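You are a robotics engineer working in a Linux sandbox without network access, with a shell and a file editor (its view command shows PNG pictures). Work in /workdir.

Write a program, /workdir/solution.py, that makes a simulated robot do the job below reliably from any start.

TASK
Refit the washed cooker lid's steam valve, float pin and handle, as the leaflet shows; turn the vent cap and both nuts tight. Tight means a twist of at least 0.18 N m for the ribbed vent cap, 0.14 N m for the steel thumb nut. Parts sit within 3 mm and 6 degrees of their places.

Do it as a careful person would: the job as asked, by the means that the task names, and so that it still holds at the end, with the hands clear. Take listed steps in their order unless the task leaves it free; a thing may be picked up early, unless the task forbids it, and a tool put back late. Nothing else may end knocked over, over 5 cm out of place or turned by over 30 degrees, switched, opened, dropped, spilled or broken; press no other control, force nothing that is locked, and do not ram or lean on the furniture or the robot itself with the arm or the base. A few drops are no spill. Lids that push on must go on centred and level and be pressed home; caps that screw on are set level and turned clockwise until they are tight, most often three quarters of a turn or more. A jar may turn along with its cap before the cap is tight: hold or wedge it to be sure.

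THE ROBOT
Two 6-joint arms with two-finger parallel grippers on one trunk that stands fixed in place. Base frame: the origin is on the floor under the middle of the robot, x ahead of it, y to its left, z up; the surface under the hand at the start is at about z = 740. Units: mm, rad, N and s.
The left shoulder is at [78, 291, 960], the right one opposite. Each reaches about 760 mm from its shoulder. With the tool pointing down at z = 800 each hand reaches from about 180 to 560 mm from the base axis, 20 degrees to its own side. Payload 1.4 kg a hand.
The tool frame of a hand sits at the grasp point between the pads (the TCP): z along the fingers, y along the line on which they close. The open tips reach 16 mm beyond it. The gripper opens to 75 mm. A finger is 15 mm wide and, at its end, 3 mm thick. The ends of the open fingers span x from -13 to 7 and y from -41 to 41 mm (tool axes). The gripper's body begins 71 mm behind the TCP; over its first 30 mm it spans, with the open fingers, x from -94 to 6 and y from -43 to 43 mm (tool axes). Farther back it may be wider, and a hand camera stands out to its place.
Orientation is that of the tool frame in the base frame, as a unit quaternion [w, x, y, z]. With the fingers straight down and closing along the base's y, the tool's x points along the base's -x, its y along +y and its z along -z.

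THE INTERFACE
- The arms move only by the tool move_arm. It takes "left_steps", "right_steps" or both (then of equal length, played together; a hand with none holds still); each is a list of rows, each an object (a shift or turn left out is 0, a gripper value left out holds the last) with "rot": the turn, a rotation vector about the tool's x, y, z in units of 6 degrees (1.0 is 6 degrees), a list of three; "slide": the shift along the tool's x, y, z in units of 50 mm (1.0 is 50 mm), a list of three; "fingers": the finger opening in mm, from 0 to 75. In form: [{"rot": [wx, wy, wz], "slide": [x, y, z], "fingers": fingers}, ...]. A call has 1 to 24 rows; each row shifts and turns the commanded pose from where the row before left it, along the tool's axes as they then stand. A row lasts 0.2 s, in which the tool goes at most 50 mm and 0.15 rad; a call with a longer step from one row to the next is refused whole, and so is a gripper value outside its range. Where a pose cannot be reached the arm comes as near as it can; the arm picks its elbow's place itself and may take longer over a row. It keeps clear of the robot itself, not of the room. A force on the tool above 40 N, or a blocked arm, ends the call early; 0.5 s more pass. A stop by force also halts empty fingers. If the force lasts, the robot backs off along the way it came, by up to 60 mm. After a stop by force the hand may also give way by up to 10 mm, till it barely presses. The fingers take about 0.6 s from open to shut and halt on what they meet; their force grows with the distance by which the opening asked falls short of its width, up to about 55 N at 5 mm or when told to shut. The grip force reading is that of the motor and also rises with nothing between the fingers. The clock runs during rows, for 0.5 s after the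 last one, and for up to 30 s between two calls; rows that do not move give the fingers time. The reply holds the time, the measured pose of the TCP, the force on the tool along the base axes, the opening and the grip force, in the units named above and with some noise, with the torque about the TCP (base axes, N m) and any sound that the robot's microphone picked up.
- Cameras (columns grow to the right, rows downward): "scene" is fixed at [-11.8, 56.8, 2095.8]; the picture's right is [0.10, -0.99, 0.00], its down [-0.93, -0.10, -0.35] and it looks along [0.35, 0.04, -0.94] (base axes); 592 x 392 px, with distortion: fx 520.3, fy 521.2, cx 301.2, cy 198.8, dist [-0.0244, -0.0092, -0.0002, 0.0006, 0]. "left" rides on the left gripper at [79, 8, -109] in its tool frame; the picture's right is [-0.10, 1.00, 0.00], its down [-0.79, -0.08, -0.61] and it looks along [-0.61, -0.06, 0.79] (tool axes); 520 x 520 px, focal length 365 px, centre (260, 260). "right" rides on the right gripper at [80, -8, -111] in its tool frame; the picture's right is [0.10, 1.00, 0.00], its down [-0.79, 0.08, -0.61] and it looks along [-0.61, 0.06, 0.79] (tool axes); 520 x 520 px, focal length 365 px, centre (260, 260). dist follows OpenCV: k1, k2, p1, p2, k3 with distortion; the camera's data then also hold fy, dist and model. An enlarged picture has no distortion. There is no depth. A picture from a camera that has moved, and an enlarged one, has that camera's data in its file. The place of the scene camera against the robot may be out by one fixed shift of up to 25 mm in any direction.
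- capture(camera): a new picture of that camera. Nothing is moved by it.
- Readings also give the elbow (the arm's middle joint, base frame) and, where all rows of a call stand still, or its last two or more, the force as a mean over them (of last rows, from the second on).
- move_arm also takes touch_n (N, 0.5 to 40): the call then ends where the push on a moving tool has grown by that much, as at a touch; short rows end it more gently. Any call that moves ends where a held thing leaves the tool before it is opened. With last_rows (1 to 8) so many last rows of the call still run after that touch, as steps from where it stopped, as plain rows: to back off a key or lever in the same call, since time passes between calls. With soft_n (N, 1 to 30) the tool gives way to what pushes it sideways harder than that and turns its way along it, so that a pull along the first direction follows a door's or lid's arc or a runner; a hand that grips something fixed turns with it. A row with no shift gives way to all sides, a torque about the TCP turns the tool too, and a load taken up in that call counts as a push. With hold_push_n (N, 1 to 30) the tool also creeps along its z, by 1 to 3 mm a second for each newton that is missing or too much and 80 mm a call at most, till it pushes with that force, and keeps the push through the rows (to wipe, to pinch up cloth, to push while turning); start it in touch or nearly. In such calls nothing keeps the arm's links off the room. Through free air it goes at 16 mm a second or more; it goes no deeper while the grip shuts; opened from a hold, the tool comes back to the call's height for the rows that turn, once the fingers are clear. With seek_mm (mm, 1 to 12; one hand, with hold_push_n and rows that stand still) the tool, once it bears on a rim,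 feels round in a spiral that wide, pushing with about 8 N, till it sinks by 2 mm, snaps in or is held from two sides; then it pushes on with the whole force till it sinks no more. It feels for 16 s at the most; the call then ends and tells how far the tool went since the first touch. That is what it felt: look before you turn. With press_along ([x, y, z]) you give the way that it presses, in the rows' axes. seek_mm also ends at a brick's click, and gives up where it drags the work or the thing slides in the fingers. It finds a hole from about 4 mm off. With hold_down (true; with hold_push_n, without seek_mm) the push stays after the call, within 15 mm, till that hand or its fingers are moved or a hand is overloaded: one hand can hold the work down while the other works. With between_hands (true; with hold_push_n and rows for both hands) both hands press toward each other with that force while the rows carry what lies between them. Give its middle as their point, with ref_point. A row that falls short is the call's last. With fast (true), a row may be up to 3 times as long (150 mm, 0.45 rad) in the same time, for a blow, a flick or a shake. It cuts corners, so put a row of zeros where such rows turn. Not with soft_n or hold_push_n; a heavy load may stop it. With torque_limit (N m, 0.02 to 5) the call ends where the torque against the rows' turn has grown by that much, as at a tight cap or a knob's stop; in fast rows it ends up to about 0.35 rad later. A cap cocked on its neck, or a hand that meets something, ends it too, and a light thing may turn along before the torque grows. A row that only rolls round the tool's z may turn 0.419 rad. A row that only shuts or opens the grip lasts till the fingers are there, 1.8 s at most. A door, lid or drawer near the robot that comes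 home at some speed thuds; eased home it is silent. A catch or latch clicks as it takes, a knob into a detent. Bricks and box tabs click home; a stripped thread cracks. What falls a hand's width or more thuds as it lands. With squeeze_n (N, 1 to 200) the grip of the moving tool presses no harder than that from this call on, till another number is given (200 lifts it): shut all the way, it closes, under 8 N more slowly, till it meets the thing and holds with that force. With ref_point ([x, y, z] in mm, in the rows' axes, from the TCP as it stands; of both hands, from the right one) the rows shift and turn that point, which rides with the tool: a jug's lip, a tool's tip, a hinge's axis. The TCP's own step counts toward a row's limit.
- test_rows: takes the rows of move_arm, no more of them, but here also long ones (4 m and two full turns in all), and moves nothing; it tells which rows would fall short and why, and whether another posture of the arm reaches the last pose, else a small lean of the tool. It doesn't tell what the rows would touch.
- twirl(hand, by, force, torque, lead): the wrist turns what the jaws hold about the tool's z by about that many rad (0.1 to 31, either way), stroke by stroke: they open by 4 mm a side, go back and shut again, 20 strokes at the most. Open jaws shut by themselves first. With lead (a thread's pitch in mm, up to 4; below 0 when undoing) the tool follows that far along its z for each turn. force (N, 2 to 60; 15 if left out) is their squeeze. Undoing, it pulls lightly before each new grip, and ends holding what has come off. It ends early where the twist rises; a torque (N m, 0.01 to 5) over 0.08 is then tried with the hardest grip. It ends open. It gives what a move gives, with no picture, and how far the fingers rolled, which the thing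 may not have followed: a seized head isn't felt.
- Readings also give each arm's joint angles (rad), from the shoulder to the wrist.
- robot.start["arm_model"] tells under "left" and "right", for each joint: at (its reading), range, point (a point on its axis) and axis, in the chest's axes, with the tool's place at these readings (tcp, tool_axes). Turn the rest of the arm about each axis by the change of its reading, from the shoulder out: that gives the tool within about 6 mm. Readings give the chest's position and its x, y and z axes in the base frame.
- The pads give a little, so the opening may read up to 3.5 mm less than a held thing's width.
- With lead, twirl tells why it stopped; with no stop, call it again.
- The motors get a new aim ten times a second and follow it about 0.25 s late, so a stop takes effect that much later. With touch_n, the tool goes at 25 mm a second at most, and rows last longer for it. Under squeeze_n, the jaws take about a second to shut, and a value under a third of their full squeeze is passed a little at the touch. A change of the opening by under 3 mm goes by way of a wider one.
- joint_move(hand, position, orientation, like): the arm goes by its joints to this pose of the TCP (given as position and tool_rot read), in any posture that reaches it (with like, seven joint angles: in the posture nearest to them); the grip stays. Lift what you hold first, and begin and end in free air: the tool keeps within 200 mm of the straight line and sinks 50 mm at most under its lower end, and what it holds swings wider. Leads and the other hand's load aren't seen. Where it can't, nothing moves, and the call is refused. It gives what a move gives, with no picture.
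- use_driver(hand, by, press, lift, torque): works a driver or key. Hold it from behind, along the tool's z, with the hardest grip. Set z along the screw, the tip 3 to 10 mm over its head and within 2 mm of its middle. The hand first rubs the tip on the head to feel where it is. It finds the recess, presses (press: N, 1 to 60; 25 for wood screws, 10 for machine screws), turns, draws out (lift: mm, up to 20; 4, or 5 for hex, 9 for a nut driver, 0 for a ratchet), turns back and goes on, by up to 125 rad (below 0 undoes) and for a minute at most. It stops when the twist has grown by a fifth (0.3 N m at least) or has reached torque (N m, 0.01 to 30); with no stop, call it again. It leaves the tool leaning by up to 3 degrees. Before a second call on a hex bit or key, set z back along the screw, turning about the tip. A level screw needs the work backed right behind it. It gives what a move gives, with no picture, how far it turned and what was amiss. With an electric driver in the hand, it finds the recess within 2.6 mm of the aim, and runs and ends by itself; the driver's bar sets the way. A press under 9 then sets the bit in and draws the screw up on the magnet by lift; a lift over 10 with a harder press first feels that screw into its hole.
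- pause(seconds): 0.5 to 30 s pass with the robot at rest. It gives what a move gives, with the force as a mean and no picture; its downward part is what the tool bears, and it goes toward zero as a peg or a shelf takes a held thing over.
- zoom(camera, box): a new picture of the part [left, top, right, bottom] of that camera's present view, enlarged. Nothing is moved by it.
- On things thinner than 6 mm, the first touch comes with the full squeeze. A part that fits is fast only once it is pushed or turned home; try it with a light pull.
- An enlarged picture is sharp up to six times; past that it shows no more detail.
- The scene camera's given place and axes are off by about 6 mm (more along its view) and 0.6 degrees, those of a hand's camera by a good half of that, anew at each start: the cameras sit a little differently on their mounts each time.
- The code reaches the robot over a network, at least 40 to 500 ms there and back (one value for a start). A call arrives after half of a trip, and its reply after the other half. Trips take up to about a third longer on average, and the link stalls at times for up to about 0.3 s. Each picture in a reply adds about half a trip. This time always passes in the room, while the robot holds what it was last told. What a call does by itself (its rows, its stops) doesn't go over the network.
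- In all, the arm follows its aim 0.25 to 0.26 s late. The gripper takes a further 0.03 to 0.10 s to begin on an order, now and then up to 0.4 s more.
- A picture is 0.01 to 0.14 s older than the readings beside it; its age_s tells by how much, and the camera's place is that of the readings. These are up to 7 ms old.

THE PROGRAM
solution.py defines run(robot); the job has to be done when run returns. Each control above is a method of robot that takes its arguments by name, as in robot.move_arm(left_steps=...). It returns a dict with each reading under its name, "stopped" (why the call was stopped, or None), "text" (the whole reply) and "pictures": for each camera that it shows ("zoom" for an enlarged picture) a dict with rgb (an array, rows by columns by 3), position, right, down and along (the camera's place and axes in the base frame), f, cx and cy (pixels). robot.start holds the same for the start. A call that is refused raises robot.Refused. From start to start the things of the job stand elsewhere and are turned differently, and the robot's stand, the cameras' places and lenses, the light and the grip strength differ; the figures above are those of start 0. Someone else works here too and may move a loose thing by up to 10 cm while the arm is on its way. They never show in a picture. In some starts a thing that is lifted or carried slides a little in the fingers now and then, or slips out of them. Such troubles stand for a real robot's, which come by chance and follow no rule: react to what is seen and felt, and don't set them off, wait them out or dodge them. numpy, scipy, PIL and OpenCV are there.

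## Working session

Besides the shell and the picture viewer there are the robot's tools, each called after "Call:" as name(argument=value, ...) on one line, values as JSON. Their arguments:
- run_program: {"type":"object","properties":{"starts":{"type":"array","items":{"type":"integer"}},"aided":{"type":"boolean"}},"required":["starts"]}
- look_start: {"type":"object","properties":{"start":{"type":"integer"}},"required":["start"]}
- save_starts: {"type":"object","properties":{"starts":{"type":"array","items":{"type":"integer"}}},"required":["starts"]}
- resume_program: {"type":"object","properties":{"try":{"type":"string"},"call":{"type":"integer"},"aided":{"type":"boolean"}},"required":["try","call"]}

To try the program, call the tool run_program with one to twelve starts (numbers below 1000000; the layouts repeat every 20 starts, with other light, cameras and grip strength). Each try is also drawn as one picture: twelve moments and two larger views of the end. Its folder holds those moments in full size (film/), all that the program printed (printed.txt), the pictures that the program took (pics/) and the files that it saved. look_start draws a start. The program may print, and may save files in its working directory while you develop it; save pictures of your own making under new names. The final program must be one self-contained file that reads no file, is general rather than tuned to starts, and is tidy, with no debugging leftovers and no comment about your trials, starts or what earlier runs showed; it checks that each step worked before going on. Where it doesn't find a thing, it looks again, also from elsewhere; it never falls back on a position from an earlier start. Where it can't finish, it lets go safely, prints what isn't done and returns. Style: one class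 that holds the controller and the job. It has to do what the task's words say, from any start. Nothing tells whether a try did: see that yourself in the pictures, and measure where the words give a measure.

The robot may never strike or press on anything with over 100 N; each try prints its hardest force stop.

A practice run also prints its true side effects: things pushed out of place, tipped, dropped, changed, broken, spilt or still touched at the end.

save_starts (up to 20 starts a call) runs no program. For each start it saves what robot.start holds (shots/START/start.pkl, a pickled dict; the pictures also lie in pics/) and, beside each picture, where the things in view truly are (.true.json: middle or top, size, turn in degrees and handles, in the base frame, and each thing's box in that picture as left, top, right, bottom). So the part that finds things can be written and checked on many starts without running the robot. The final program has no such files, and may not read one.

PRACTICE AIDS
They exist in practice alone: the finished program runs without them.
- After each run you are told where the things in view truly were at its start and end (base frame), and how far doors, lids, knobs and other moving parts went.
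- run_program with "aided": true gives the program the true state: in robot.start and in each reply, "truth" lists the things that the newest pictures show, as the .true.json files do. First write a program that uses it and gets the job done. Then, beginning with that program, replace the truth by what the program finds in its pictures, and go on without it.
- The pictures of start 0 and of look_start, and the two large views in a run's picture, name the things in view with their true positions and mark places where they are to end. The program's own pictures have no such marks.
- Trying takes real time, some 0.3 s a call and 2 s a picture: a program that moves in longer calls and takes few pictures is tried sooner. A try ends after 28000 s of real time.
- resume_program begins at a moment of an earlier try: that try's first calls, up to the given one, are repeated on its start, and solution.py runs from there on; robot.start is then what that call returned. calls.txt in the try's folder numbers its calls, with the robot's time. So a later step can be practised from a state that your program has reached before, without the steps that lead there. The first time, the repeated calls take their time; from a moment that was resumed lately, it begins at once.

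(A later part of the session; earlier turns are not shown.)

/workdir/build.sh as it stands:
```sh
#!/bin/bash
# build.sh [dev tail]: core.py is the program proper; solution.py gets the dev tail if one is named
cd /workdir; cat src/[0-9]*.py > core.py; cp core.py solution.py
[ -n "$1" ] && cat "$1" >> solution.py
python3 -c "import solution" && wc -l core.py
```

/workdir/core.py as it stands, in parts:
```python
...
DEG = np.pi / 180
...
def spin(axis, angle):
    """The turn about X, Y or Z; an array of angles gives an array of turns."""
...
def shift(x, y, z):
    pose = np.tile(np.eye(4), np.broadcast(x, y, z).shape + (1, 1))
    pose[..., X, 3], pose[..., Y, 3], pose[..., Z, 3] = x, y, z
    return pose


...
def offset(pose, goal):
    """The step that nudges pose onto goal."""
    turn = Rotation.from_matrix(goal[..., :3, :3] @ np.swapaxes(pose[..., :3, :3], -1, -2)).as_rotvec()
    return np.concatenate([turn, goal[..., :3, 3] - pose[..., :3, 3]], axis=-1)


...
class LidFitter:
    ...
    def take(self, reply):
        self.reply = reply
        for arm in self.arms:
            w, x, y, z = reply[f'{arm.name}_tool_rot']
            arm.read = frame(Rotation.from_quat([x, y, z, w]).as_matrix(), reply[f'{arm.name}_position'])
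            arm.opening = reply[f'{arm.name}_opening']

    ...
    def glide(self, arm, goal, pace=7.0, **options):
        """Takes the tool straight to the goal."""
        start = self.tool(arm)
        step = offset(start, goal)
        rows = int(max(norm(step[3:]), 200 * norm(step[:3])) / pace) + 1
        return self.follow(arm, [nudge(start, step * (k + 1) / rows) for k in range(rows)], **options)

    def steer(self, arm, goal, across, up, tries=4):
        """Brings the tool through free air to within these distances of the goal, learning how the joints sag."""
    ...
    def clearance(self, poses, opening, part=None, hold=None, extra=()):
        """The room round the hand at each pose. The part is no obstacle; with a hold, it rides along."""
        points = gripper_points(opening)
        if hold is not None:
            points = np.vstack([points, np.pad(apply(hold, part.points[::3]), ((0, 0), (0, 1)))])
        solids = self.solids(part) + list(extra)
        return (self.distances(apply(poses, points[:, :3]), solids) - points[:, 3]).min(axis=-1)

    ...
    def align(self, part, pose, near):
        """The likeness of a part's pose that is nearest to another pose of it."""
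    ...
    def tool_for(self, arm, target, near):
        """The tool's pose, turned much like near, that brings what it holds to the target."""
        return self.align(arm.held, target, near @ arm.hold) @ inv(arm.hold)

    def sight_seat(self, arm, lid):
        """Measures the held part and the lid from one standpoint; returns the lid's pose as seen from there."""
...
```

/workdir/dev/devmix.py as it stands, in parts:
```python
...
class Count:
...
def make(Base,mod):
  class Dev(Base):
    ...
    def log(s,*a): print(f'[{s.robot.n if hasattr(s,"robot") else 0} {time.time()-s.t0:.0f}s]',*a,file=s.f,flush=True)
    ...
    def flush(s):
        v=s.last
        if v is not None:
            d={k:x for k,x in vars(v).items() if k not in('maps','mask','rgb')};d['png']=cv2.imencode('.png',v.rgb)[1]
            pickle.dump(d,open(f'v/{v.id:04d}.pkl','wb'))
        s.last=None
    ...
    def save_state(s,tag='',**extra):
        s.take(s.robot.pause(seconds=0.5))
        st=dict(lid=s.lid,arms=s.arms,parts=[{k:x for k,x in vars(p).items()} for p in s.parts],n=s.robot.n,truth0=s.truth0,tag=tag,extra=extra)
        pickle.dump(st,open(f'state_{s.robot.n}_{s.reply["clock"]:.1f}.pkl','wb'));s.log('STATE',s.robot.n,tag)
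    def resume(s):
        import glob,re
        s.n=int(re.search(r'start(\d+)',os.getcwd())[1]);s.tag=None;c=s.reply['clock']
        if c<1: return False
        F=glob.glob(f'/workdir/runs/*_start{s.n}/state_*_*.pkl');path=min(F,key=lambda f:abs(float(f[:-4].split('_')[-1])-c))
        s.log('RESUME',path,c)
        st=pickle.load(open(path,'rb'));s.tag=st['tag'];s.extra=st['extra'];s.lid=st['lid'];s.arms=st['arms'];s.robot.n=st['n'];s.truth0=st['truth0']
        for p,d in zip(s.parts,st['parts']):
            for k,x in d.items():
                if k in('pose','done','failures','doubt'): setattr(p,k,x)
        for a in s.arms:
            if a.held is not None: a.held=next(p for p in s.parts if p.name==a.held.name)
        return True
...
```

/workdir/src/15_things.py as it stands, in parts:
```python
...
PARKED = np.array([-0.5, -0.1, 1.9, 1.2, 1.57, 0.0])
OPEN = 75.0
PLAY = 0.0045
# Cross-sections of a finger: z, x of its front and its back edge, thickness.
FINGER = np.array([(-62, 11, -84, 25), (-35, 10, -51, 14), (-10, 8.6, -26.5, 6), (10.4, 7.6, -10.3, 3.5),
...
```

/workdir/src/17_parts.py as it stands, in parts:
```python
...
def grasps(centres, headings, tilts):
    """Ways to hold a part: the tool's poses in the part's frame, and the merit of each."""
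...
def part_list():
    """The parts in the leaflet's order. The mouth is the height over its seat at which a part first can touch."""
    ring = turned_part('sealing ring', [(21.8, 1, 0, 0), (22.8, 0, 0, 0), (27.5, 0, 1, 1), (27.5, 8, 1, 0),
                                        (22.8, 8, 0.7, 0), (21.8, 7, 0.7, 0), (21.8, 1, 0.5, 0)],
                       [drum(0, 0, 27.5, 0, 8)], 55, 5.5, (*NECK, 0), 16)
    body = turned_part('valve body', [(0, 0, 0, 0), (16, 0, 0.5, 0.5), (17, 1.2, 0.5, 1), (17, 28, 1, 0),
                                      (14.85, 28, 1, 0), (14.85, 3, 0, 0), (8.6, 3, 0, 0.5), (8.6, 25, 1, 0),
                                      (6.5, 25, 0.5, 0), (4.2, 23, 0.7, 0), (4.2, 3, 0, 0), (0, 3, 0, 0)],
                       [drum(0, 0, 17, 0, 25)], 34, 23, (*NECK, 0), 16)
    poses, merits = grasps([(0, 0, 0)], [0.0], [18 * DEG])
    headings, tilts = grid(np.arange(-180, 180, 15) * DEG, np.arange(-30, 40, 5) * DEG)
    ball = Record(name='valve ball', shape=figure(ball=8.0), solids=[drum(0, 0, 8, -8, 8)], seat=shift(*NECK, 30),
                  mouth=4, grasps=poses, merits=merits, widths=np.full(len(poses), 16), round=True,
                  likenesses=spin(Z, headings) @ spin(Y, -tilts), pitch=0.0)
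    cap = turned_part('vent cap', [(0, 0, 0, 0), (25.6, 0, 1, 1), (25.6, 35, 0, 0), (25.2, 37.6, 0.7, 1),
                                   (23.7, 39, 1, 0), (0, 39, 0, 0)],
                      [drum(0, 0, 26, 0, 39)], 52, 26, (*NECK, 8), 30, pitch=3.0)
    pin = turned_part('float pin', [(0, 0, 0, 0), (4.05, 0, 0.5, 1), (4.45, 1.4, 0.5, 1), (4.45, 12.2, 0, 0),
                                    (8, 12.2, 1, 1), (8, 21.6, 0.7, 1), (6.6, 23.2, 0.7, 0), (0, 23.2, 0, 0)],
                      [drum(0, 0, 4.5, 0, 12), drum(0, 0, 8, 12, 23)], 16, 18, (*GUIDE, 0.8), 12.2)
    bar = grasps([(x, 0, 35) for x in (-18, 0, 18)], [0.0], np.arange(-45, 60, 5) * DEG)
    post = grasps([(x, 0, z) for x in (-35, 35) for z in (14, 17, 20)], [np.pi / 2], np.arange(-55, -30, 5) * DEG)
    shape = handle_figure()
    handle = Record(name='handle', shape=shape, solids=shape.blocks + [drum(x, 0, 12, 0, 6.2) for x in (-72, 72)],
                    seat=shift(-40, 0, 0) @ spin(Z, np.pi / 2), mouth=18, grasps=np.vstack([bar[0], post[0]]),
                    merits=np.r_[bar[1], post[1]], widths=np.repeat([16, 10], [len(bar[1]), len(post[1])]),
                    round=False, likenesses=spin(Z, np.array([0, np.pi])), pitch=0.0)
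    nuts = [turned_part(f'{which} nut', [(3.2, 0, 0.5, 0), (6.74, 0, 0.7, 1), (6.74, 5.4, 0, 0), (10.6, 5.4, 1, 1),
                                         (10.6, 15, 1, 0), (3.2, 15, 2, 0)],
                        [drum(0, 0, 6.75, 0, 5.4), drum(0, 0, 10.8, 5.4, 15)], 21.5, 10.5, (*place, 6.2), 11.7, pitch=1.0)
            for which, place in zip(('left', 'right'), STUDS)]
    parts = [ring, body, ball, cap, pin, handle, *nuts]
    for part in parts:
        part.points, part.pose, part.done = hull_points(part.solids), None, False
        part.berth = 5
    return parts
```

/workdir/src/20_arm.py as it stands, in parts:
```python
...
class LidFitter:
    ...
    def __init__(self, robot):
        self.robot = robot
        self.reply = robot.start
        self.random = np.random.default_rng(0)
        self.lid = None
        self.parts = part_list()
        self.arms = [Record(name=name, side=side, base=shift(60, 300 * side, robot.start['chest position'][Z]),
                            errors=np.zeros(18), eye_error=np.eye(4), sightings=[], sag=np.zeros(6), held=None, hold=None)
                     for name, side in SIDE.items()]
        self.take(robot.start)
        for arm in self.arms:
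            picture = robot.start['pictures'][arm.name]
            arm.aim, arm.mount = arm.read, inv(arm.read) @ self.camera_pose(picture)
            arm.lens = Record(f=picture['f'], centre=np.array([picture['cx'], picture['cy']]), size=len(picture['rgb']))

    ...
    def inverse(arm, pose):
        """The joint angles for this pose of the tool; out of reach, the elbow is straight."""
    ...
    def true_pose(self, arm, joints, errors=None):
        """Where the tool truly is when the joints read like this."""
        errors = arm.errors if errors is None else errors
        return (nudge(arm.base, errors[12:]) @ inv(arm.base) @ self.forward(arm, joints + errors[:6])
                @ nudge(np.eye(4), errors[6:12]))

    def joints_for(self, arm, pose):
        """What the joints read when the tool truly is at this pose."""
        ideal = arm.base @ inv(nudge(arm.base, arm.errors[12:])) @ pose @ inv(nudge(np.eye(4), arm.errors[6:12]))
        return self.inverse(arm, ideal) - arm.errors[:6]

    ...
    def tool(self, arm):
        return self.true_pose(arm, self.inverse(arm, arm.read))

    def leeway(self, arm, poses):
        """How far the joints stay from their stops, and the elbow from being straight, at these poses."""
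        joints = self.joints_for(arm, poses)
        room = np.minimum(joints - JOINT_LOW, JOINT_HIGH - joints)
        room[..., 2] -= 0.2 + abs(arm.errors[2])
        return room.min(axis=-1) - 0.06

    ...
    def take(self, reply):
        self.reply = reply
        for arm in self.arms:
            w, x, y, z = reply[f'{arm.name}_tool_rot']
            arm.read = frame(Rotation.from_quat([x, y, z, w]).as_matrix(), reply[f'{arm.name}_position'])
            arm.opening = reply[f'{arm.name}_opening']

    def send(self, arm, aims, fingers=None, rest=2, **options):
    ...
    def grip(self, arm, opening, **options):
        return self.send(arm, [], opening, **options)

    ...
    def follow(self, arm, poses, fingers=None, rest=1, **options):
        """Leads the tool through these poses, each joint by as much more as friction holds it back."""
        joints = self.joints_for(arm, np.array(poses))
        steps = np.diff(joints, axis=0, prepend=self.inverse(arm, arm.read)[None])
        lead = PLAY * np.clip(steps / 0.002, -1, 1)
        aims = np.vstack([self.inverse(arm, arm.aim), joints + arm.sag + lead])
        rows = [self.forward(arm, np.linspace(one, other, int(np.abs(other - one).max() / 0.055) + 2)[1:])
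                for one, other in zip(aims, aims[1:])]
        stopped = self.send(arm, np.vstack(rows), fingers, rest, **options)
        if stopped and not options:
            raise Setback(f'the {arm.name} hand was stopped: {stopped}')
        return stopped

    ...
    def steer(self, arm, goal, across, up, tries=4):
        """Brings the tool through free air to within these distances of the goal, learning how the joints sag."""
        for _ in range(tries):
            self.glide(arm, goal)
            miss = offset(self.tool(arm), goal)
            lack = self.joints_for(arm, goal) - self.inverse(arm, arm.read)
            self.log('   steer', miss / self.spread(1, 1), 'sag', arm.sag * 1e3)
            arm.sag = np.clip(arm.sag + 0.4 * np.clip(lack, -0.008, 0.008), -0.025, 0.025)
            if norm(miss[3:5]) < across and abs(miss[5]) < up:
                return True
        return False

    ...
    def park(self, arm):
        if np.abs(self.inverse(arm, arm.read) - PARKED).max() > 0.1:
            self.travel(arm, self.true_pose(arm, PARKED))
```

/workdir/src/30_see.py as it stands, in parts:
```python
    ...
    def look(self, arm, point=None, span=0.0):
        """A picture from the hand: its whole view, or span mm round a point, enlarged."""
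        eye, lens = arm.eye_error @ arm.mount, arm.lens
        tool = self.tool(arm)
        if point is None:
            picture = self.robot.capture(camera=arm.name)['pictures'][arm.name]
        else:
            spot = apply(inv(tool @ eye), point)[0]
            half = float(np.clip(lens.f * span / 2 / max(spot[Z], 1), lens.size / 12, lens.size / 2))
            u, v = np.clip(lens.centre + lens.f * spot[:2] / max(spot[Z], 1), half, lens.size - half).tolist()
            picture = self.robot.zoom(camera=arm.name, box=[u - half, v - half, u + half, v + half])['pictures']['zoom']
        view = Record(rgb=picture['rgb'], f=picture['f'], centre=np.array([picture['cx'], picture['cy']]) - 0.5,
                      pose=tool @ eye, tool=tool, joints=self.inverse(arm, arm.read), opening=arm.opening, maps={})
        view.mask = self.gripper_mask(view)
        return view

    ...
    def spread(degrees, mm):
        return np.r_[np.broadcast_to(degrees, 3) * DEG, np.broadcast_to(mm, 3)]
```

```bash
cd /workdir; ls runs | tail -30; ls start0/pics shots/0/pics; cat shots/0/pics/*scene.true.json | head -c 3000
```

```text
006_start6
006_start9
007_start9
008_start1
008_start5
009_start1
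009_start4
009_start8
009_start9
010_start1
010_start9
011_start1
011_start17
011_start7
012_start1
012_start17
012_start7
013_start7
014_start7
015_start0
015_start1
015_start5
016_start0
017_start1
017_start21
017_start26
017_start6
018_start11
018_start26
019_start21
shots/0/pics:
000_left.json
000_left.png
000_left.true.json
000_right.json
000_right.png
000_right.true.json
000_scene.json
000_scene.png
000_scene.true.json

start0/pics:
000_left.json
000_left.png
000_right.json
000_right.png
000_scene.json
000_scene.png
{"time_s": 0.0, "things": [{"name": "orange sealing ring", "centre": [334.0, 97.0, 744.0], "size": [55.0, 55.0, 8.0], "yaw": -85.0, "tilt": 0, "foot_top_z": [740.0, 748.0], "box": [291, 237, 312, 258]}, {"name": "steam valve body", "centre": [637.0, 426.0, 766.0], "size": [34.0, 34.0, 28.0], "yaw": -74.0, "tilt": 0, "foot_top_z": [752.0, 780.0], "box": [191, 122, 204, 137]}, {"name": "steel valve ball", "centre": [426.0, 461.0, 748.0], "size": [16.0, 16.0, 16.0], "yaw": 12.0, "tilt": 0, "foot_top_z": [740.0, 756.0], "box": [169, 197, 176, 203]}, {"name": "red float pin", "centre": [405.0, 407.0, 748.0], "size": [16.0, 16.0, 23.0], "yaw": 89.0, "tilt": 90, "foot_top_z": [738.0, 757.0], "box": [188, 205, 194, 214]}, {"name": "bow handle", "centre": [472.0, -286.0, 760.0], "size": [168.0, 23.0, 40.0], "yaw": -148.0, "tilt": 0, "foot_top_z": [740.0, 780.0], "box": [429, 186, 466, 241]}, {"name": "ribbed vent cap", "centre": [676.0, 314.0, 771.0], "size": [52.0, 52.0, 39.0], "yaw": -179.0, "tilt": 0, "foot_top_z": [752.0, 791.0], "box": [228, 109, 248, 131]}, {"name": "steel thumb nut", "centre": [534.0, -176.0, 759.0], "size": [22.0, 21.0, 15.0], "yaw": -73.0, "tilt": 0, "foot_top_z": [752.0, 767.0], "box": [407, 180, 413, 188]}, {"name": "steel thumb nut",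 "centre": [397.0, 31.0, 747.0], "size": [22.0, 21.0, 15.0], "yaw": 97.0, "tilt": 0, "foot_top_z": [740.0, 755.0], "box": [325, 221, 333, 231]}, {"name": "spare cooker lid", "centre": [565.0, 17.0, 776.0], "size": [220.0, 170.0, 40.0], "yaw": -90.0, "tilt": 0, "foot_top_z": [756.0, 796.0], "box": [299, 136, 381, 199]}, {"name": "grey work board", "centre": [610.0, 147.0, 755.0], "size": [760.0, 300.0, 30.0], "yaw": -90.0, "tilt": 0, "foot_top_z": [740.0, 770.0], "box": [152, 92, 430, 207]}]}
```

Call:
look_start(start=1)

```text
clock: 0.0
left_position: [297.2, 146.2, 979.3]
left_tool_rot: [-0.006, 0.002, 1.0, 0.002]
left_contact_force: [0.6, 0.3, -0.5]
left_moment: [0.0, -0.01, -0.02]
left_opening: 75.3
left_finger_force: 0.0
left_joint angles: [0.499, 0.195, 0.0, 1.614, 1.344, 1.569, 0.496]
left_elbow: [123.0, 263.4, 1219.8]
right_position: [300.0, -146.4, 1023.1]
right_tool_rot: [0.0, 0.0, 1.0, 0.003]
right_contact_force: [0.4, 0.0, -0.2]
right_moment: [0.01, 0.0, -0.01]
right_opening: 75.0
right_finger_force: 0.1
right_joint angles: [0.494, 0.206, 0.0, 1.424, 1.508, 1.567, 0.494]
right_elbow: [122.7, -265.2, 1215.9]
chest position: [0.0, 0.0, 960.0]
chest axes: [[1.0, 0.0, 0.0], [0.0, 1.0, 0.0], [0.0, 0.0, 1.0]]
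pictures: runs/020_start1/pics/000_scene.png, runs/020_start1/pics/000_right.png, runs/020_start1/pics/000_left.png
```

```bash
cd /workdir; cat dev/show.py dev/mos.py; python3 - <<'E'
import sys;sys.path.insert(0,'dev')
import cv2,numpy as np
a=cv2.imread('runs/020_start1/pics/000_scene.png');print(a.shape)
E
python3 dev/vv.py '017_start1:178-240' 5 330
```

```text
import sys,pickle,glob,cv2,numpy as np,re
def sheet(ims,out,cols=4,size=440,tags=None):
    T=[]
    for k,im in enumerate(ims):
        s=size/max(im.shape[:2]);im=cv2.resize(np.ascontiguousarray(im),None,fx=s,fy=s,interpolation=cv2.INTER_AREA if s<1 else cv2.INTER_CUBIC)
        t=np.zeros((size,size,3),np.uint8);t[:im.shape[0],:im.shape[1]]=im[:size,:size]
        if tags: cv2.putText(t,str(tags[k]),(3,14),0,.45,(0,0,0),3);cv2.putText(t,str(tags[k]),(3,14),0,.45,(255,255,0),1)
        T.append(t)
    while len(T)%cols: T.append(T[0]*0)
    M=np.vstack([np.hstack(T[i:i+cols]) for i in range(0,len(T),cols)])
    cv2.imwrite(out,M[:,:,::-1])
def load(run): return pickle.load(open(glob.glob(f'/workdir/runs/{run}'+('' if 'start' in run else '*')+'/shots.pkl')[0],'rb'))
if __name__=='__main__':
    S=[(i,s) for i,s in enumerate(load(sys.argv[1])) if re.search(sys.argv[2],s['tag'])]
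    sheet([s['rgb'] for i,s in S],'/tmp/a.png',int(sys.argv[3]),int(sys.argv[4]),[f"{i} {s['tag']}" for i,s in S])
import sys,pickle,glob;sys.path.insert(0,'/workdir/dev');sys.path.insert(0,'/workdir')
from core import *
from vv import *
out=[]
for run in sys.argv[1:]:
    st=pickle.load(open(sorted(glob.glob(rundir(run)+'/state*'))[0],'rb'));L=st['lid'][:3,3]
    xs=np.arange(420,-300,-1.);ys=np.arange(640,-440,-1.)
    P=np.stack(np.broadcast_arrays(xs[:,None]+L[0],ys[None]+L[1],752.),-1).reshape(-1,3)
    best=np.full(len(P),-1e9);im=np.zeros((len(P),3),np.uint8);F=LidFitter.__new__(LidFitter)
    for f in sorted(glob.glob(rundir(run)+'/v/*.pkl')):
        d=loadv(f)
        if d['step']!='survey': continue
        v=Record(**d);m=F.gripper_mask(v);u=F.pixels(v,P);ok=((u>1)&(u<518)).all(1);ui=np.clip(np.round(u).astype(int),0,519)
        ok&=~m[ui[:,1],ui[:,0]];q=np.where(ok,-norm(P-v.pose[:3,3],axis=1),-1e9);t=q>best
        im[t]=v.rgb[ui[t,1],ui[t,0]];best[t]=q[t]
    im=im.reshape(len(xs),len(ys),3).copy()
    for x in range(-200,401,100):
        for y in range(-400,601,100): cv2.drawMarker(im,(640-y,420-x),(0,255,0),0,8)
    cv2.rectangle(im,(640-510,420-195),(640+250,420+105),(255,0,255),1)
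    out.append(im)
cv2.imwrite('/tmp/a.png',np.hstack(out)[:,:,::-1])
(392, 592, 3)
```

View /tmp/a.png

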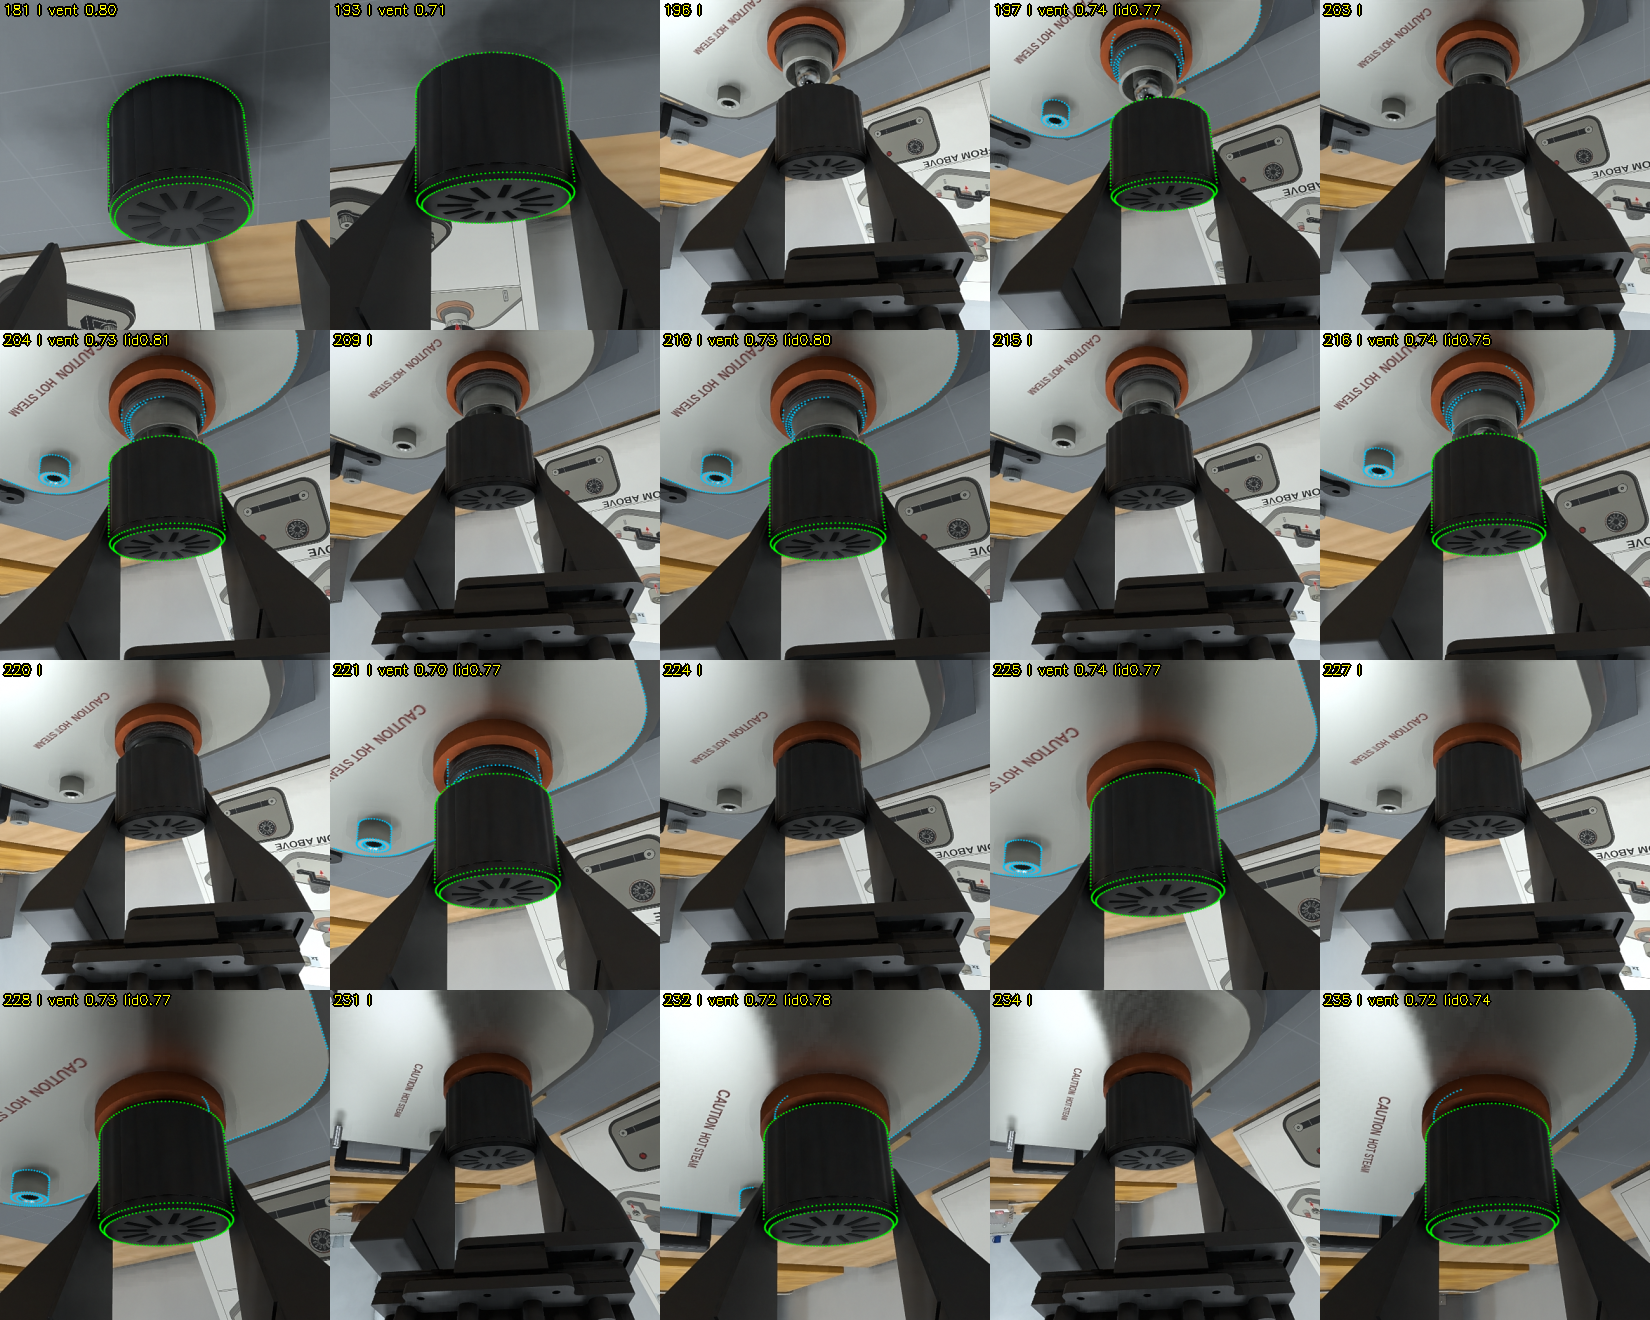

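```bash
cd /workdir; python3 - <<'E'
import re
def sub(f,a,b,n=1):
    t=open(f).read();assert a in t,(f,a);open(f,'w').write(t.replace(a,b) if n==0 else t.replace(a,b,n))
P='src/17_parts.py'
sub(P,"""[(0, 0, 0, 0), (16, 0, 0.5, 0.5), (17, 1.2, 0.5, 1), (17, 28, 1, 0),
                                      (14.85, 28, 1, 0), (14.85, 3, 0, 0), (8.6, 3, 0, 0.5), (8.6, 25, 1, 0),
                                      (6.5, 25, 0.5, 0), (4.2, 23, 0.7, 0), (4.2, 3, 0, 0), (0, 3, 0, 0)]""",
"""[(0, 0, 0, 0), (15.8, 0, 0.5, 0.5), (16.9, 1.2, 0.5, 1), (16.9, 28, 1, 0),
                                      (14.8, 28, 1, 0), (14.8, 3, 0, 0), (8.55, 3, 0, 0.5), (8.55, 25.5, 1, 0),
                                      (6.3, 25.5, 0.5, 0), (4.4, 23.8, 0.7, 0), (4.4, 3, 0, 0), (0, 3, 0, 0)]""")
sub(P,"(25.6, 0, 1, 1), (25.6, 35, 0, 0), (25.2, 37.6, 0.7, 1)","(25.8, 0, 1, 1), (25.8, 35, 0, 0), (25.2, 37.6, 0.7, 1)")
sub(P,"""[(0, 0, 0, 0), (4.05, 0, 0.5, 1), (4.45, 1.4, 0.5, 1), (4.45, 12.2, 0, 0),
                                    (8, 12.2, 1, 1), (8, 21.6, 0.7, 1), (6.6, 23.2, 0.7, 0), (0, 23.2, 0, 0)]""",
"""[(0, 0, 0, 0), (3.3, 0, 0.5, 1), (4.4, 1.2, 0.5, 1), (4.4, 12.25, 0, 0),
                                    (7.9, 12.25, 1, 1), (7.9, 21.7, 0.7, 1), (6.2, 23.2, 0.7, 0), (0, 23.2, 0, 0)]""")
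sub(P,"""[(3.2, 0, 0.5, 0), (6.74, 0, 0.7, 1), (6.74, 5.4, 0, 0), (10.6, 5.4, 1, 1),
                                         (10.6, 15, 1, 0), (3.2, 15, 2, 0)]""","""[(3.25, 0, 0.5, 0), (6.98, 0, 1, 1), (6.98, 5.1, 0, 0), (10.78, 5.1, 1, 1),
                                         (10.78, 15, 1, 0), (3.25, 15, 2, 0)]""")
sub(P,"grasps([(x, 0, 35) for","grasps([(x, 0, 34.5) for");sub(P,"np.repeat([16, 10]","np.repeat([18, 10]")
sub('src/15_things.py',"PLAY = 0.0045\n","FRICTION_LAG = 0.0045\nGEAR_PLAY = np.array([0.0027, 0, 0, 0, 0, 0])\n")
A='src/20_arm.py'
sub(A,"lead = PLAY *","lead = FRICTION_LAG *")
sub(A,"sag=np.zeros(6), held=None, hold=None)","sag=np.zeros(6), held=None, hold=None,\n                            joints=np.zeros(6))")
sub(A,"return self.true_pose(arm, self.inverse(arm, arm.read))","return self.true_pose(arm, arm.joints)")
sub(A,"            arm.opening = reply[f'{arm.name}_opening']\n","""            motors = self.inverse(arm, arm.read)
            arm.joints = np.clip(arm.joints, motors - GEAR_PLAY, motors + GEAR_PLAY)
            arm.opening = reply[f'{arm.name}_opening']
""")
sub(A,"prepend=self.inverse(arm, arm.read)[None]","prepend=arm.joints[None]")
sub(A,"lack = self.joints_for(arm, goal) - self.inverse(arm, arm.read)","lack = self.joints_for(arm, goal) - arm.joints")
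sub(A,"np.abs(self.inverse(arm, arm.read) - PARKED)","np.abs(arm.joints - PARKED)")
sub('src/30_see.py',"joints=self.inverse(arm, arm.read)","joints=arm.joints")
sub('dev/devmix.py',"s.lid=st['lid'];s.arms=st['arms'];","s.lid=st['lid'];s.arms=[type(a)(**{**vars(a),**vars(b)}) for a,b in zip(s.arms,st['arms'])];")
E
cat > dev/t_d.py <<'E'

import sys,os,re,traceback; sys.path.insert(0,'/workdir/dev')
import devmix,truthinit
def run(robot):
    s=devmix.make(LidFitter,globals())(robot);n=int(re.search(r'start(\d+)',os.getcwd())[1])
    def tr(k): return str([(x['centre'],x['yaw'],x['tilt']) for x in s.truth or [] if k in x['name'].split()])
    try:
        s.resume();arm=next(a for a in s.arms if a.held);part=arm.held;h=arm.name;key=part.name.split()[-1];goal=s.extra['goal'];s.step='turn'
        def FM(): return 'lag',offset(arm.read,arm.aim)/s.spread(1,1),'F',np.array(s.reply[h+'_contact_force']),'M',np.array(s.reply[h+'_moment']),arm.opening
        def rep(tag):
            lid=s.sight_seat(arm,s.lid);P=s.tool(arm)@arm.hold;G=s.align(part,lid@part.seat,P)
            s.log(tag,offset(G,P)/s.spread(1,1),*FM(),tr(key))
        c=(goal@arm.hold)[:3,3]
        def about(a): return shift(*c)@spin(Z,a)@shift(*-c)
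        A=np.arange(-120,121,5)*DEG;P=shift(0,0,2)@about(A)@goal
        ok=(s.leeway(arm,P)>0)&(s.clearance(P,62,part)>0);s.log(A[ok]/DEG)
        lo,hi=A[ok].min(),A[ok].max();a=s.extra['a']
        for k in range(9):
            s.grip(arm,62);s.look(arm);s.log('OPEN',tr(key))
            s.follow(arm,[shift(0,0,2)@about(x)@goal for x in np.linspace(a,hi,14)[1:]]);a=hi
            s.grip(arm,0,squeeze_n=200);s.look(arm);s.log('SHUT',*FM(),tr(key))
            for b in (hi+(lo-hi)/2,lo):
                st=s.follow(arm,[shift(0,0,0)@about(x)@goal for x in np.linspace(a,b,9)[1:]],torque_limit=0.3);a=b
                s.look(arm);s.log('TURN %d %.0f'%(k,a/DEG),st,*FM(),tr(key))
                if st: break
            if st: s.log(s.reply['text']);s.save_state('stopped',goal=goal,a=a);break
    except Exception: s.log(traceback.format_exc())
    finally: s.flush()
E
./build.sh dev/t_d.py; grep -n STATE runs/017_start1/log.txt; ls runs/017_start1; tail -5 runs/017_start1/calls.txt
```

```text
990 core.py
1:[68 166s] STATE 68 sealing ring
33:[106 235s] STATE 106 valve body
63:[142 312s] STATE 142 valve ball
93:[178 376s] STATE 178 vent cap
136:[222 461s] STATE 222 over
143:[229 477s] STATE 229 down
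151:[236 499s] STATE 236 turned
calls.txt
film
film.png
log.txt
pics
printed.txt
solution.py
state_106_172.9.pkl
state_142_217.7.pkl
state_178_260.8.pkl
state_222_308.6.pkl
state_229_314.1.pkl
state_236_321.2.pkl
state_68_129.5.pkl
v
232 317.2 s zoom
233 319.4 s move_arm
234 319.6 s capture
235 319.7 s zoom
236 321.2 s pause
```

Call:
resume_program(try="runs/017_start1", call=236, aided=true)

```text
start 1: the program ran to its end; ended at 483 s after 90 calls; force stops 0; side effects: rl cap is still touched; picture: runs/021_start1/film.png
truly, at the start (base frame, mm): orange sealing ring middle [598.0, 134.0, 756.0], turned -119.0 degrees; steam valve body middle [354.0, 288.0, 754.0], turned 135.0 degrees; steel valve ball middle [357.0, 378.0, 748.0], turned 177.0 degrees; red float pin middle [392.0, 236.0, 751.0], turned 0.0 degrees; bow handle middle [510.0, -198.0, 772.0], turned 0.0 degrees; ribbed vent cap middle [614.0, 318.0, 771.0], turned -139.0 degrees; steel thumb nut middle [388.0, -223.0, 747.0], turned -8.0 degrees; steel thumb nut middle [589.0, -255.0, 759.0], turned -141.0 degrees; spare cooker lid middle [515.0, -33.0, 776.0], turned -90.0 degrees; grey work board middle [560.0, 97.0, 755.0], turned -90.0 degrees
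truly, at the end (base frame, mm): orange sealing ring middle [555.0, 1.0, 783.0], turned -135.0 degrees; red float pin middle [392.0, 236.0, 751.0], turned 0.0 degrees; bow handle middle [510.0, -198.0, 772.0], turned 0.0 degrees; ribbed vent cap middle [555.0, 1.0, 807.0], turned -45.0 degrees; steel thumb nut middle [388.0, -223.0, 747.0], turned -8.0 degrees; steel thumb nut middle [589.0, -255.0, 759.0], turned -141.0 degrees; spare cooker lid middle [515.0, -33.0, 776.0], turned -91.0 degrees; grey work board middle [560.0, 97.0, 755.0], turned -90.0 degrees; lid leaflet middle [827.0, 110.0, 873.0], turned -89.0 degrees
```

```bash
cd /workdir; cut -c1-260 runs/021_start1/log.txt; python3 dev/vv.py '021_start1:turn' 8 210 raw
```

```text
[0 0s] RESUME /workdir/runs/017_start1/state_236_321.2.pkl 319.3
[236 0s] [-35. -30. -25. -20. -15. -10.  -5.   0.   5.  10.  15.  20.  25.  30.]
[238 3s] OPEN [([556.0, 1.0, 809.0], 166.0, 0)]
[242 15s] SHUT lag [-0.1   0.13 -0.33 -0.46 -3.1  -0.99] F [0.6 0.5 0.8] M [-0.06  0.04 -0.01] 49.7 [([556.0, 1.0, 809.0], 167.0, 0)]
[244 26s] TURN 0 -3 None lag [-0.53 -0.62 -0.38  2.61 -2.16 -1.71] F [ 0.6 -0.9  0.3] M [-0.08 -0.15  0.01] 49.7 [([556.0, 1.0, 809.0], 134.0, 0)]
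[246 38s] TURN 0 -35 None lag [-0.07  0.37 -0.88 -1.74 -1.01 -3.35] F [ 7.5 -3.7  2.2] M [0.26 0.6  0.07] 49.7 [([555.0, 2.0, 809.0], 102.0, 0)]
[248 41s] OPEN [([555.0, 2.0, 809.0], 102.0, 0)]
[252 55s] SHUT lag [ 0.03  0.01  0.06 -1.26 -2.7   0.91] F [-2.5  1.7 -0.2] M [-0.21 -0.15 -0.1 ] 49.7 [([555.0, 2.0, 809.0], 103.0, 0)]
[254 67s] TURN 1 -3 None lag [-0.26 -0.5  -0.83  1.91 -2.56  0.99] F [-0.2  0.6 -0.2] M [-0.02  0.09  0.  ] 49.7 [([556.0, 2.0, 809.0], 72.0, 0)]
[256 79s] TURN 1 -35 None lag [-0.34 -0.45 -0.82 -0.34 -1.21  2.25] F [10.7 -4.3  2.1] M [0.07 0.66 0.03] 49.7 [([555.0, 2.0, 809.0], 39.0, 0)]
[258 82s] OPEN [([555.0, 2.0, 809.0], 39.0, 0)]
[262 95s] SHUT lag [ 0.    0.02 -0.31 -0.56 -2.9  -0.49] F [-1.2  1.2  1. ] M [-0.06 -0.03 -0.02] 50.0 [([555.0, 1.0, 809.0], 41.0, 0)]
[264 105s] TURN 2 -3 None lag [-0.35 -0.7  -0.7   2.81 -2.26 -0.81] F [-1.1 -0.5  1.7] M [-0.07  0.06  0.05] 50.0 [([556.0, 1.0, 808.0], 8.0, 0)]
[266 115s] TURN 2 -35 None lag [ 0.2   0.28 -1.1  -1.44 -0.51 -2.55] F [ 5.2 -3.2  1. ] M [0.09 0.49 0.04] 50.0 [([555.0, 2.0, 809.0], -23.0, 0)]
[268 118s] OPEN [([555.0, 2.0, 808.0], -23.0, 0)]
[272 129s] SHUT lag [-0.11  0.02 -0.34 -2.06 -2.4  -1.29] F [ 3.9 -2.8  1. ] M [-0.03  0.04  0.  ] 50.6 [([556.0, 1.0, 808.0], -23.0, 0)]
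[274 138s] TURN 3 -3 None lag [-0.41 -0.42 -0.61  2.21 -2.26 -0.81] F [-2.5  1.  -0.1] M [-0.06 -0.09  0.01] 50.6 [([556.0, 1.0, 808.0], -56.0, 0)]
[276 148s] TURN 3 -35 None lag [ 0.32  0.42 -0.7  -2.94  0.49 -2.65] F [ 8.4 -4.7  2.2] M [0.15 0.33 0.04] 50.6 [([556.0, 1.0, 808.0], -88.0, 0)]
[278 151s] OPEN [([556.0, 1.0, 808.0], -88.0, 0)]
[282 160s] SHUT lag [ 0.23  0.02 -0.25 -0.66 -3.3  -1.19] F [ 2.5 -0.2  1.2] M [0.21 0.25 0.04] 50.7 [([556.0, 1.0, 808.0], -87.0, 0)]
[284 169s] TURN 4 -3 None lag [-0.33 -0.56 -0.57  2.51 -2.06 -1.21] F [-2.1  0.1  0.8] M [-0.01  0.1   0.04] 50.7 [([556.0, 1.0, 808.0], -120.0, 0)]
[286 178s] TURN 4 -35 None lag [-0.77 -1.91 -0.45  4.66 -3.11  7.45] F [ 9.  -4.9  0.6] M [0.22 0.41 0.  ] 50.7 [([556.0, 1.0, 808.0], -152.0, 0)]
[288 181s] OPEN [([555.0, 2.0, 808.0], -152.0, 0)]
[292 191s] SHUT lag [-0.09 -0.1   0.02 -1.26 -2.7  -0.39] F [ 0.8 -0.3 -0.7] M [-0.07 -0.02 -0.02] 51.0 [([556.0, 1.0, 808.0], -152.0, 0)]
[294 203s] TURN 5 -3 None lag [-0.61 -0.6  -0.52  2.41 -2.36 -0.01] F [-2.6  1.3  1. ] M [-0.08 -0.23  0.05] 51.0 [([556.0, 1.0, 807.0], 176.0, 0)]
[296 217s] TURN 5 -35 None lag [-0.78 -0.73 -0.86  0.86 -1.91  3.85] F [-1.5  0.7  0.1] M [0.2  0.37 0.08] 51.0 [([555.0, 1.0, 808.0], 144.0, 0)]
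[298 221s] OPEN [([556.0, 1.0, 807.0], 144.0, 0)]
[302 232s] SHUT lag [ 0.26  0.02 -0.36 -1.86 -2.5  -1.59] F [0.5 0.5 1. ] M [-0.06 -0.01  0.02] 50.5 [([556.0, 1.0, 807.0], 146.0, 0)]
[304 244s] TURN 6 -3 None lag [-0.24 -0.82 -0.29  1.71 -2.46 -1.31] F [-7.8  3.6  1.9] M [-0.09 -0.19  0.06] 50.5 [([556.0, 1.0, 807.0], 113.0, 0)]
[306 258s] TURN 6 -35 None lag [-0.04 -0.52 -0.98 -0.94 -0.51 -0.45] F [10.  -5.5  4.4] M [0.19 0.53 0.04] 50.5 [([556.0, 1.0, 807.0], 81.0, 0)]
[308 261s] OPEN [([556.0, 1.0, 807.0], 81.0, 0)]
[312 273s] SHUT lag [ 0.05 -0.1  -0.06 -2.46 -1.9   1.91] F [-1.3  2.  -0.1] M [0.05 0.09 0.01] 50.1 [([556.0, 1.0, 807.0], 81.0, 0)]
[314 285s] TURN 7 -3 None lag [-0.59 -0.75 -0.75  2.01 -1.86  2.19] F [-4.8  2.7  0. ] M [-0.08 -0.21  0.07] 50.1 [([556.0, 1.0, 807.0], 49.0, 0)]
[316 295s] TURN 7 -35 None lag [-0.31 -0.47 -0.92 -1.04 -0.31  3.25] F [11.3 -4.8  2.2] M [0.21 0.63 0.02] 50.1 [([556.0, 1.0, 806.0], 17.0, 0)]
[318 298s] OPEN [([556.0, 1.0, 806.0], 17.0, 0)]
[322 309s] SHUT lag [ 0.15  0.02 -0.39 -2.26 -2.6  -1.79] F [ 9.1 -6.8  0.6] M [0.38 0.22 0.01] 50.0 [([556.0, 1.0, 806.0], 20.0, 0)]
[324 320s] TURN 8 -3 None lag [-0.43 -0.77 -0.45  2.51 -1.66 -0.81] F [-8.2  4.8  0.5] M [-0.06 -0.26  0.02] 50.0 [([556.0, 1.0, 806.0], -13.0, 0)]
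[326 332s] TURN 8 -35 None lag [-0.56 -1.27 -0.8   1.86 -2.41  4.35] F [13.  -6.8  0.1] M [0.27 0.47 0.05] 50.0 [([555.0, 1.0, 807.0], -45.0, 0)]
```

View /tmp/a.png

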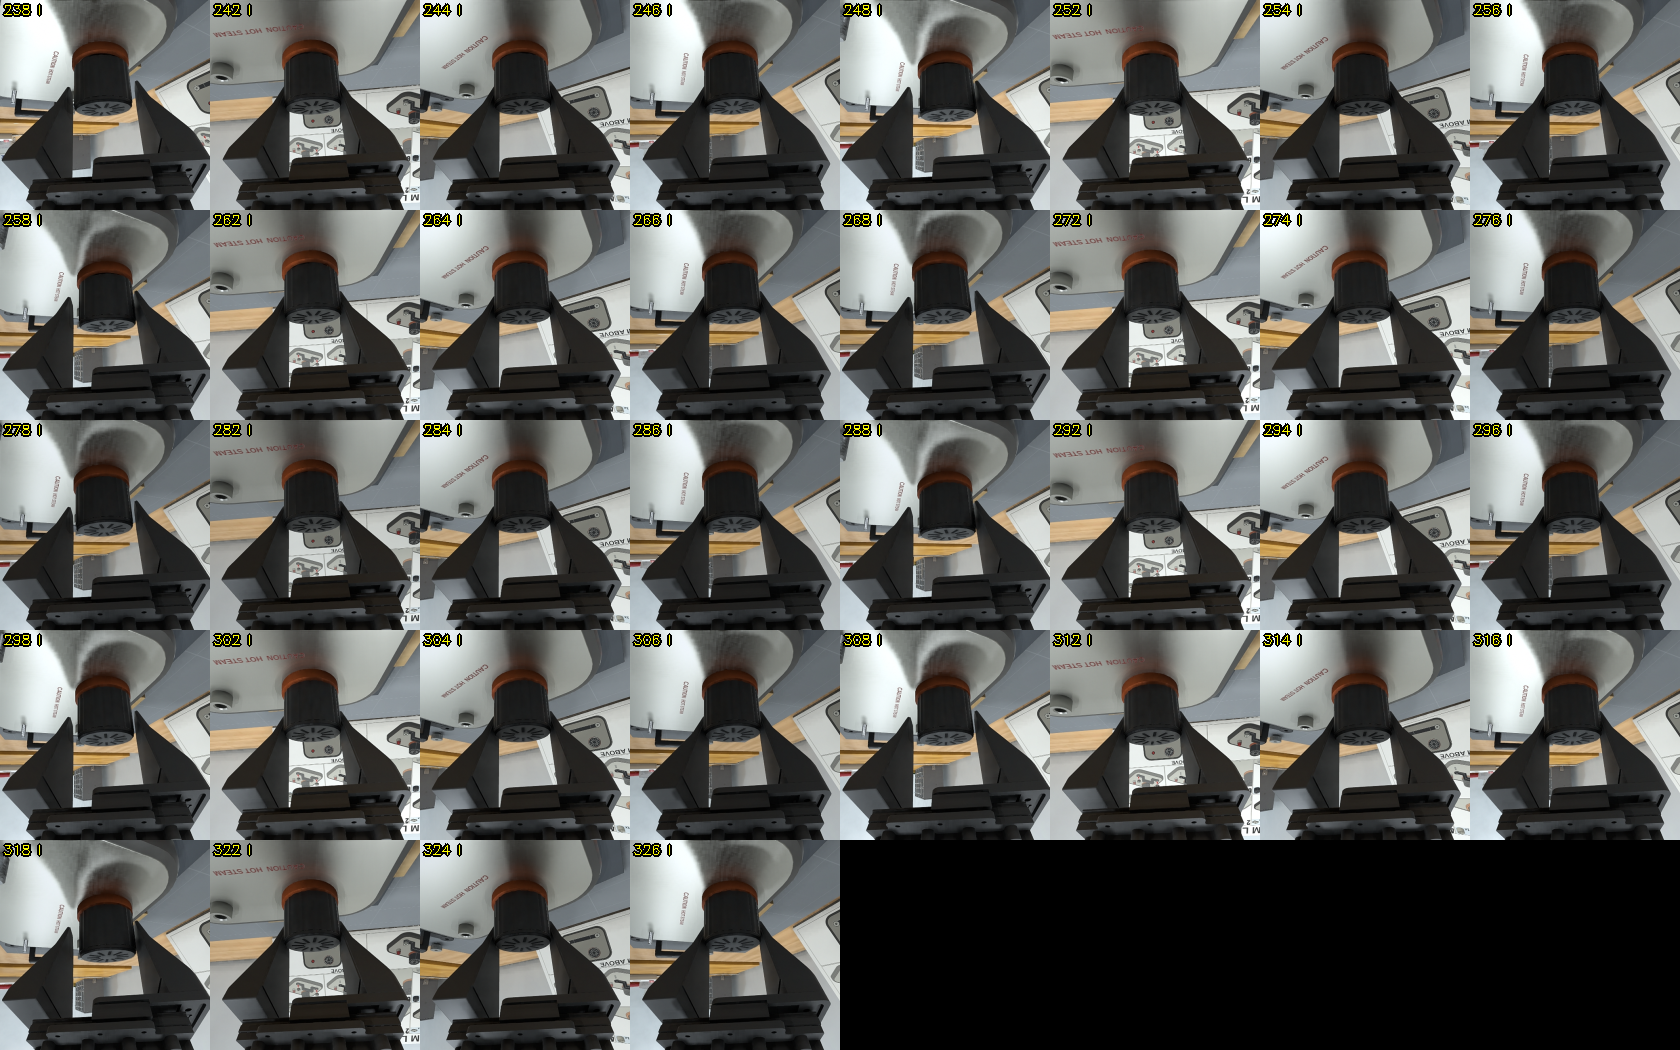

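```bash
cd /workdir
python3 - <<'E'
t=open('dev/t_d.py').read()
t=t.replace("        c=(goal@arm.hold)[:3,3]\n","""        if key=='nut':
            s.steer(arm,shift(0,0,20)@goal,.7,2);goal=s.tool_for(arm,s.sight_seat(arm,s.lid)@part.seat,goal)
            s.steer(arm,shift(0,0,15)@goal,.6,2);rep('OVER')
            s.glide(arm,shift(0,0,10)@goal,2);rep('DOWN')
            s.glide(arm,shift(0,0,5)@goal,2);rep('DOWN2');s.save_state('down',goal=goal)
            down=(arm.aim[:3,:3].T@[0,0,-1]).tolist()
            s.take(s.robot.move_arm(**{h+'_steps':[{}]*3},hold_push_n=4,seek_mm=4,press_along=down));s.log(s.reply['text']);rep('SEEK');s.save_state('seek',goal=goal)
            return
        c=(goal@arm.hold)[:3,3]
""")
open('dev/t_d.py','w').write(t)
E
./build.sh dev/t_d.py; tail -2 runs/021_start1/calls.txt
```

```text
990 core.py
325 483.2 s move_arm
326 483.3 s capture
```

Call:
resume_program(try="runs/021_start1", call=326, aided=true)

```text
start 1: the program ran to its end; ended at 483 s after 0 calls; force stops 0; side effects: rl cap is still touched; picture: runs/022_start1/film.png
truly, at the start (base frame, mm): orange sealing ring middle [598.0, 134.0, 756.0], turned -119.0 degrees; steam valve body middle [354.0, 288.0, 754.0], turned 135.0 degrees; steel valve ball middle [357.0, 378.0, 748.0], turned 177.0 degrees; red float pin middle [392.0, 236.0, 751.0], turned 0.0 degrees; bow handle middle [510.0, -198.0, 772.0], turned 0.0 degrees; ribbed vent cap middle [614.0, 318.0, 771.0], turned -139.0 degrees; steel thumb nut middle [388.0, -223.0, 747.0], turned -8.0 degrees; steel thumb nut middle [589.0, -255.0, 759.0], turned -141.0 degrees; spare cooker lid middle [515.0, -33.0, 776.0], turned -90.0 degrees; grey work board middle [560.0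, 97.0, 755.0], turned -90.0 degrees
truly, at the end (base frame, mm): orange sealing ring middle [555.0, 1.0, 783.0], turned -135.0 degrees; red float pin middle [392.0, 236.0, 751.0], turned 0.0 degrees; bow handle middle [510.0, -198.0, 772.0], turned 0.0 degrees; ribbed vent cap middle [555.0, 1.0, 807.0], turned -46.0 degrees; steel thumb nut middle [388.0, -223.0, 747.0], turned -8.0 degrees; steel thumb nut middle [589.0, -255.0, 759.0], turned -141.0 degrees; spare cooker lid middle [515.0, -33.0, 777.0], turned -91.0 degrees; grey work board middle [560.0, 97.0, 755.0], turned -90.0 degrees; lid leaflet middle [827.0, 110.0, 873.0], turned -89.0 degrees
```

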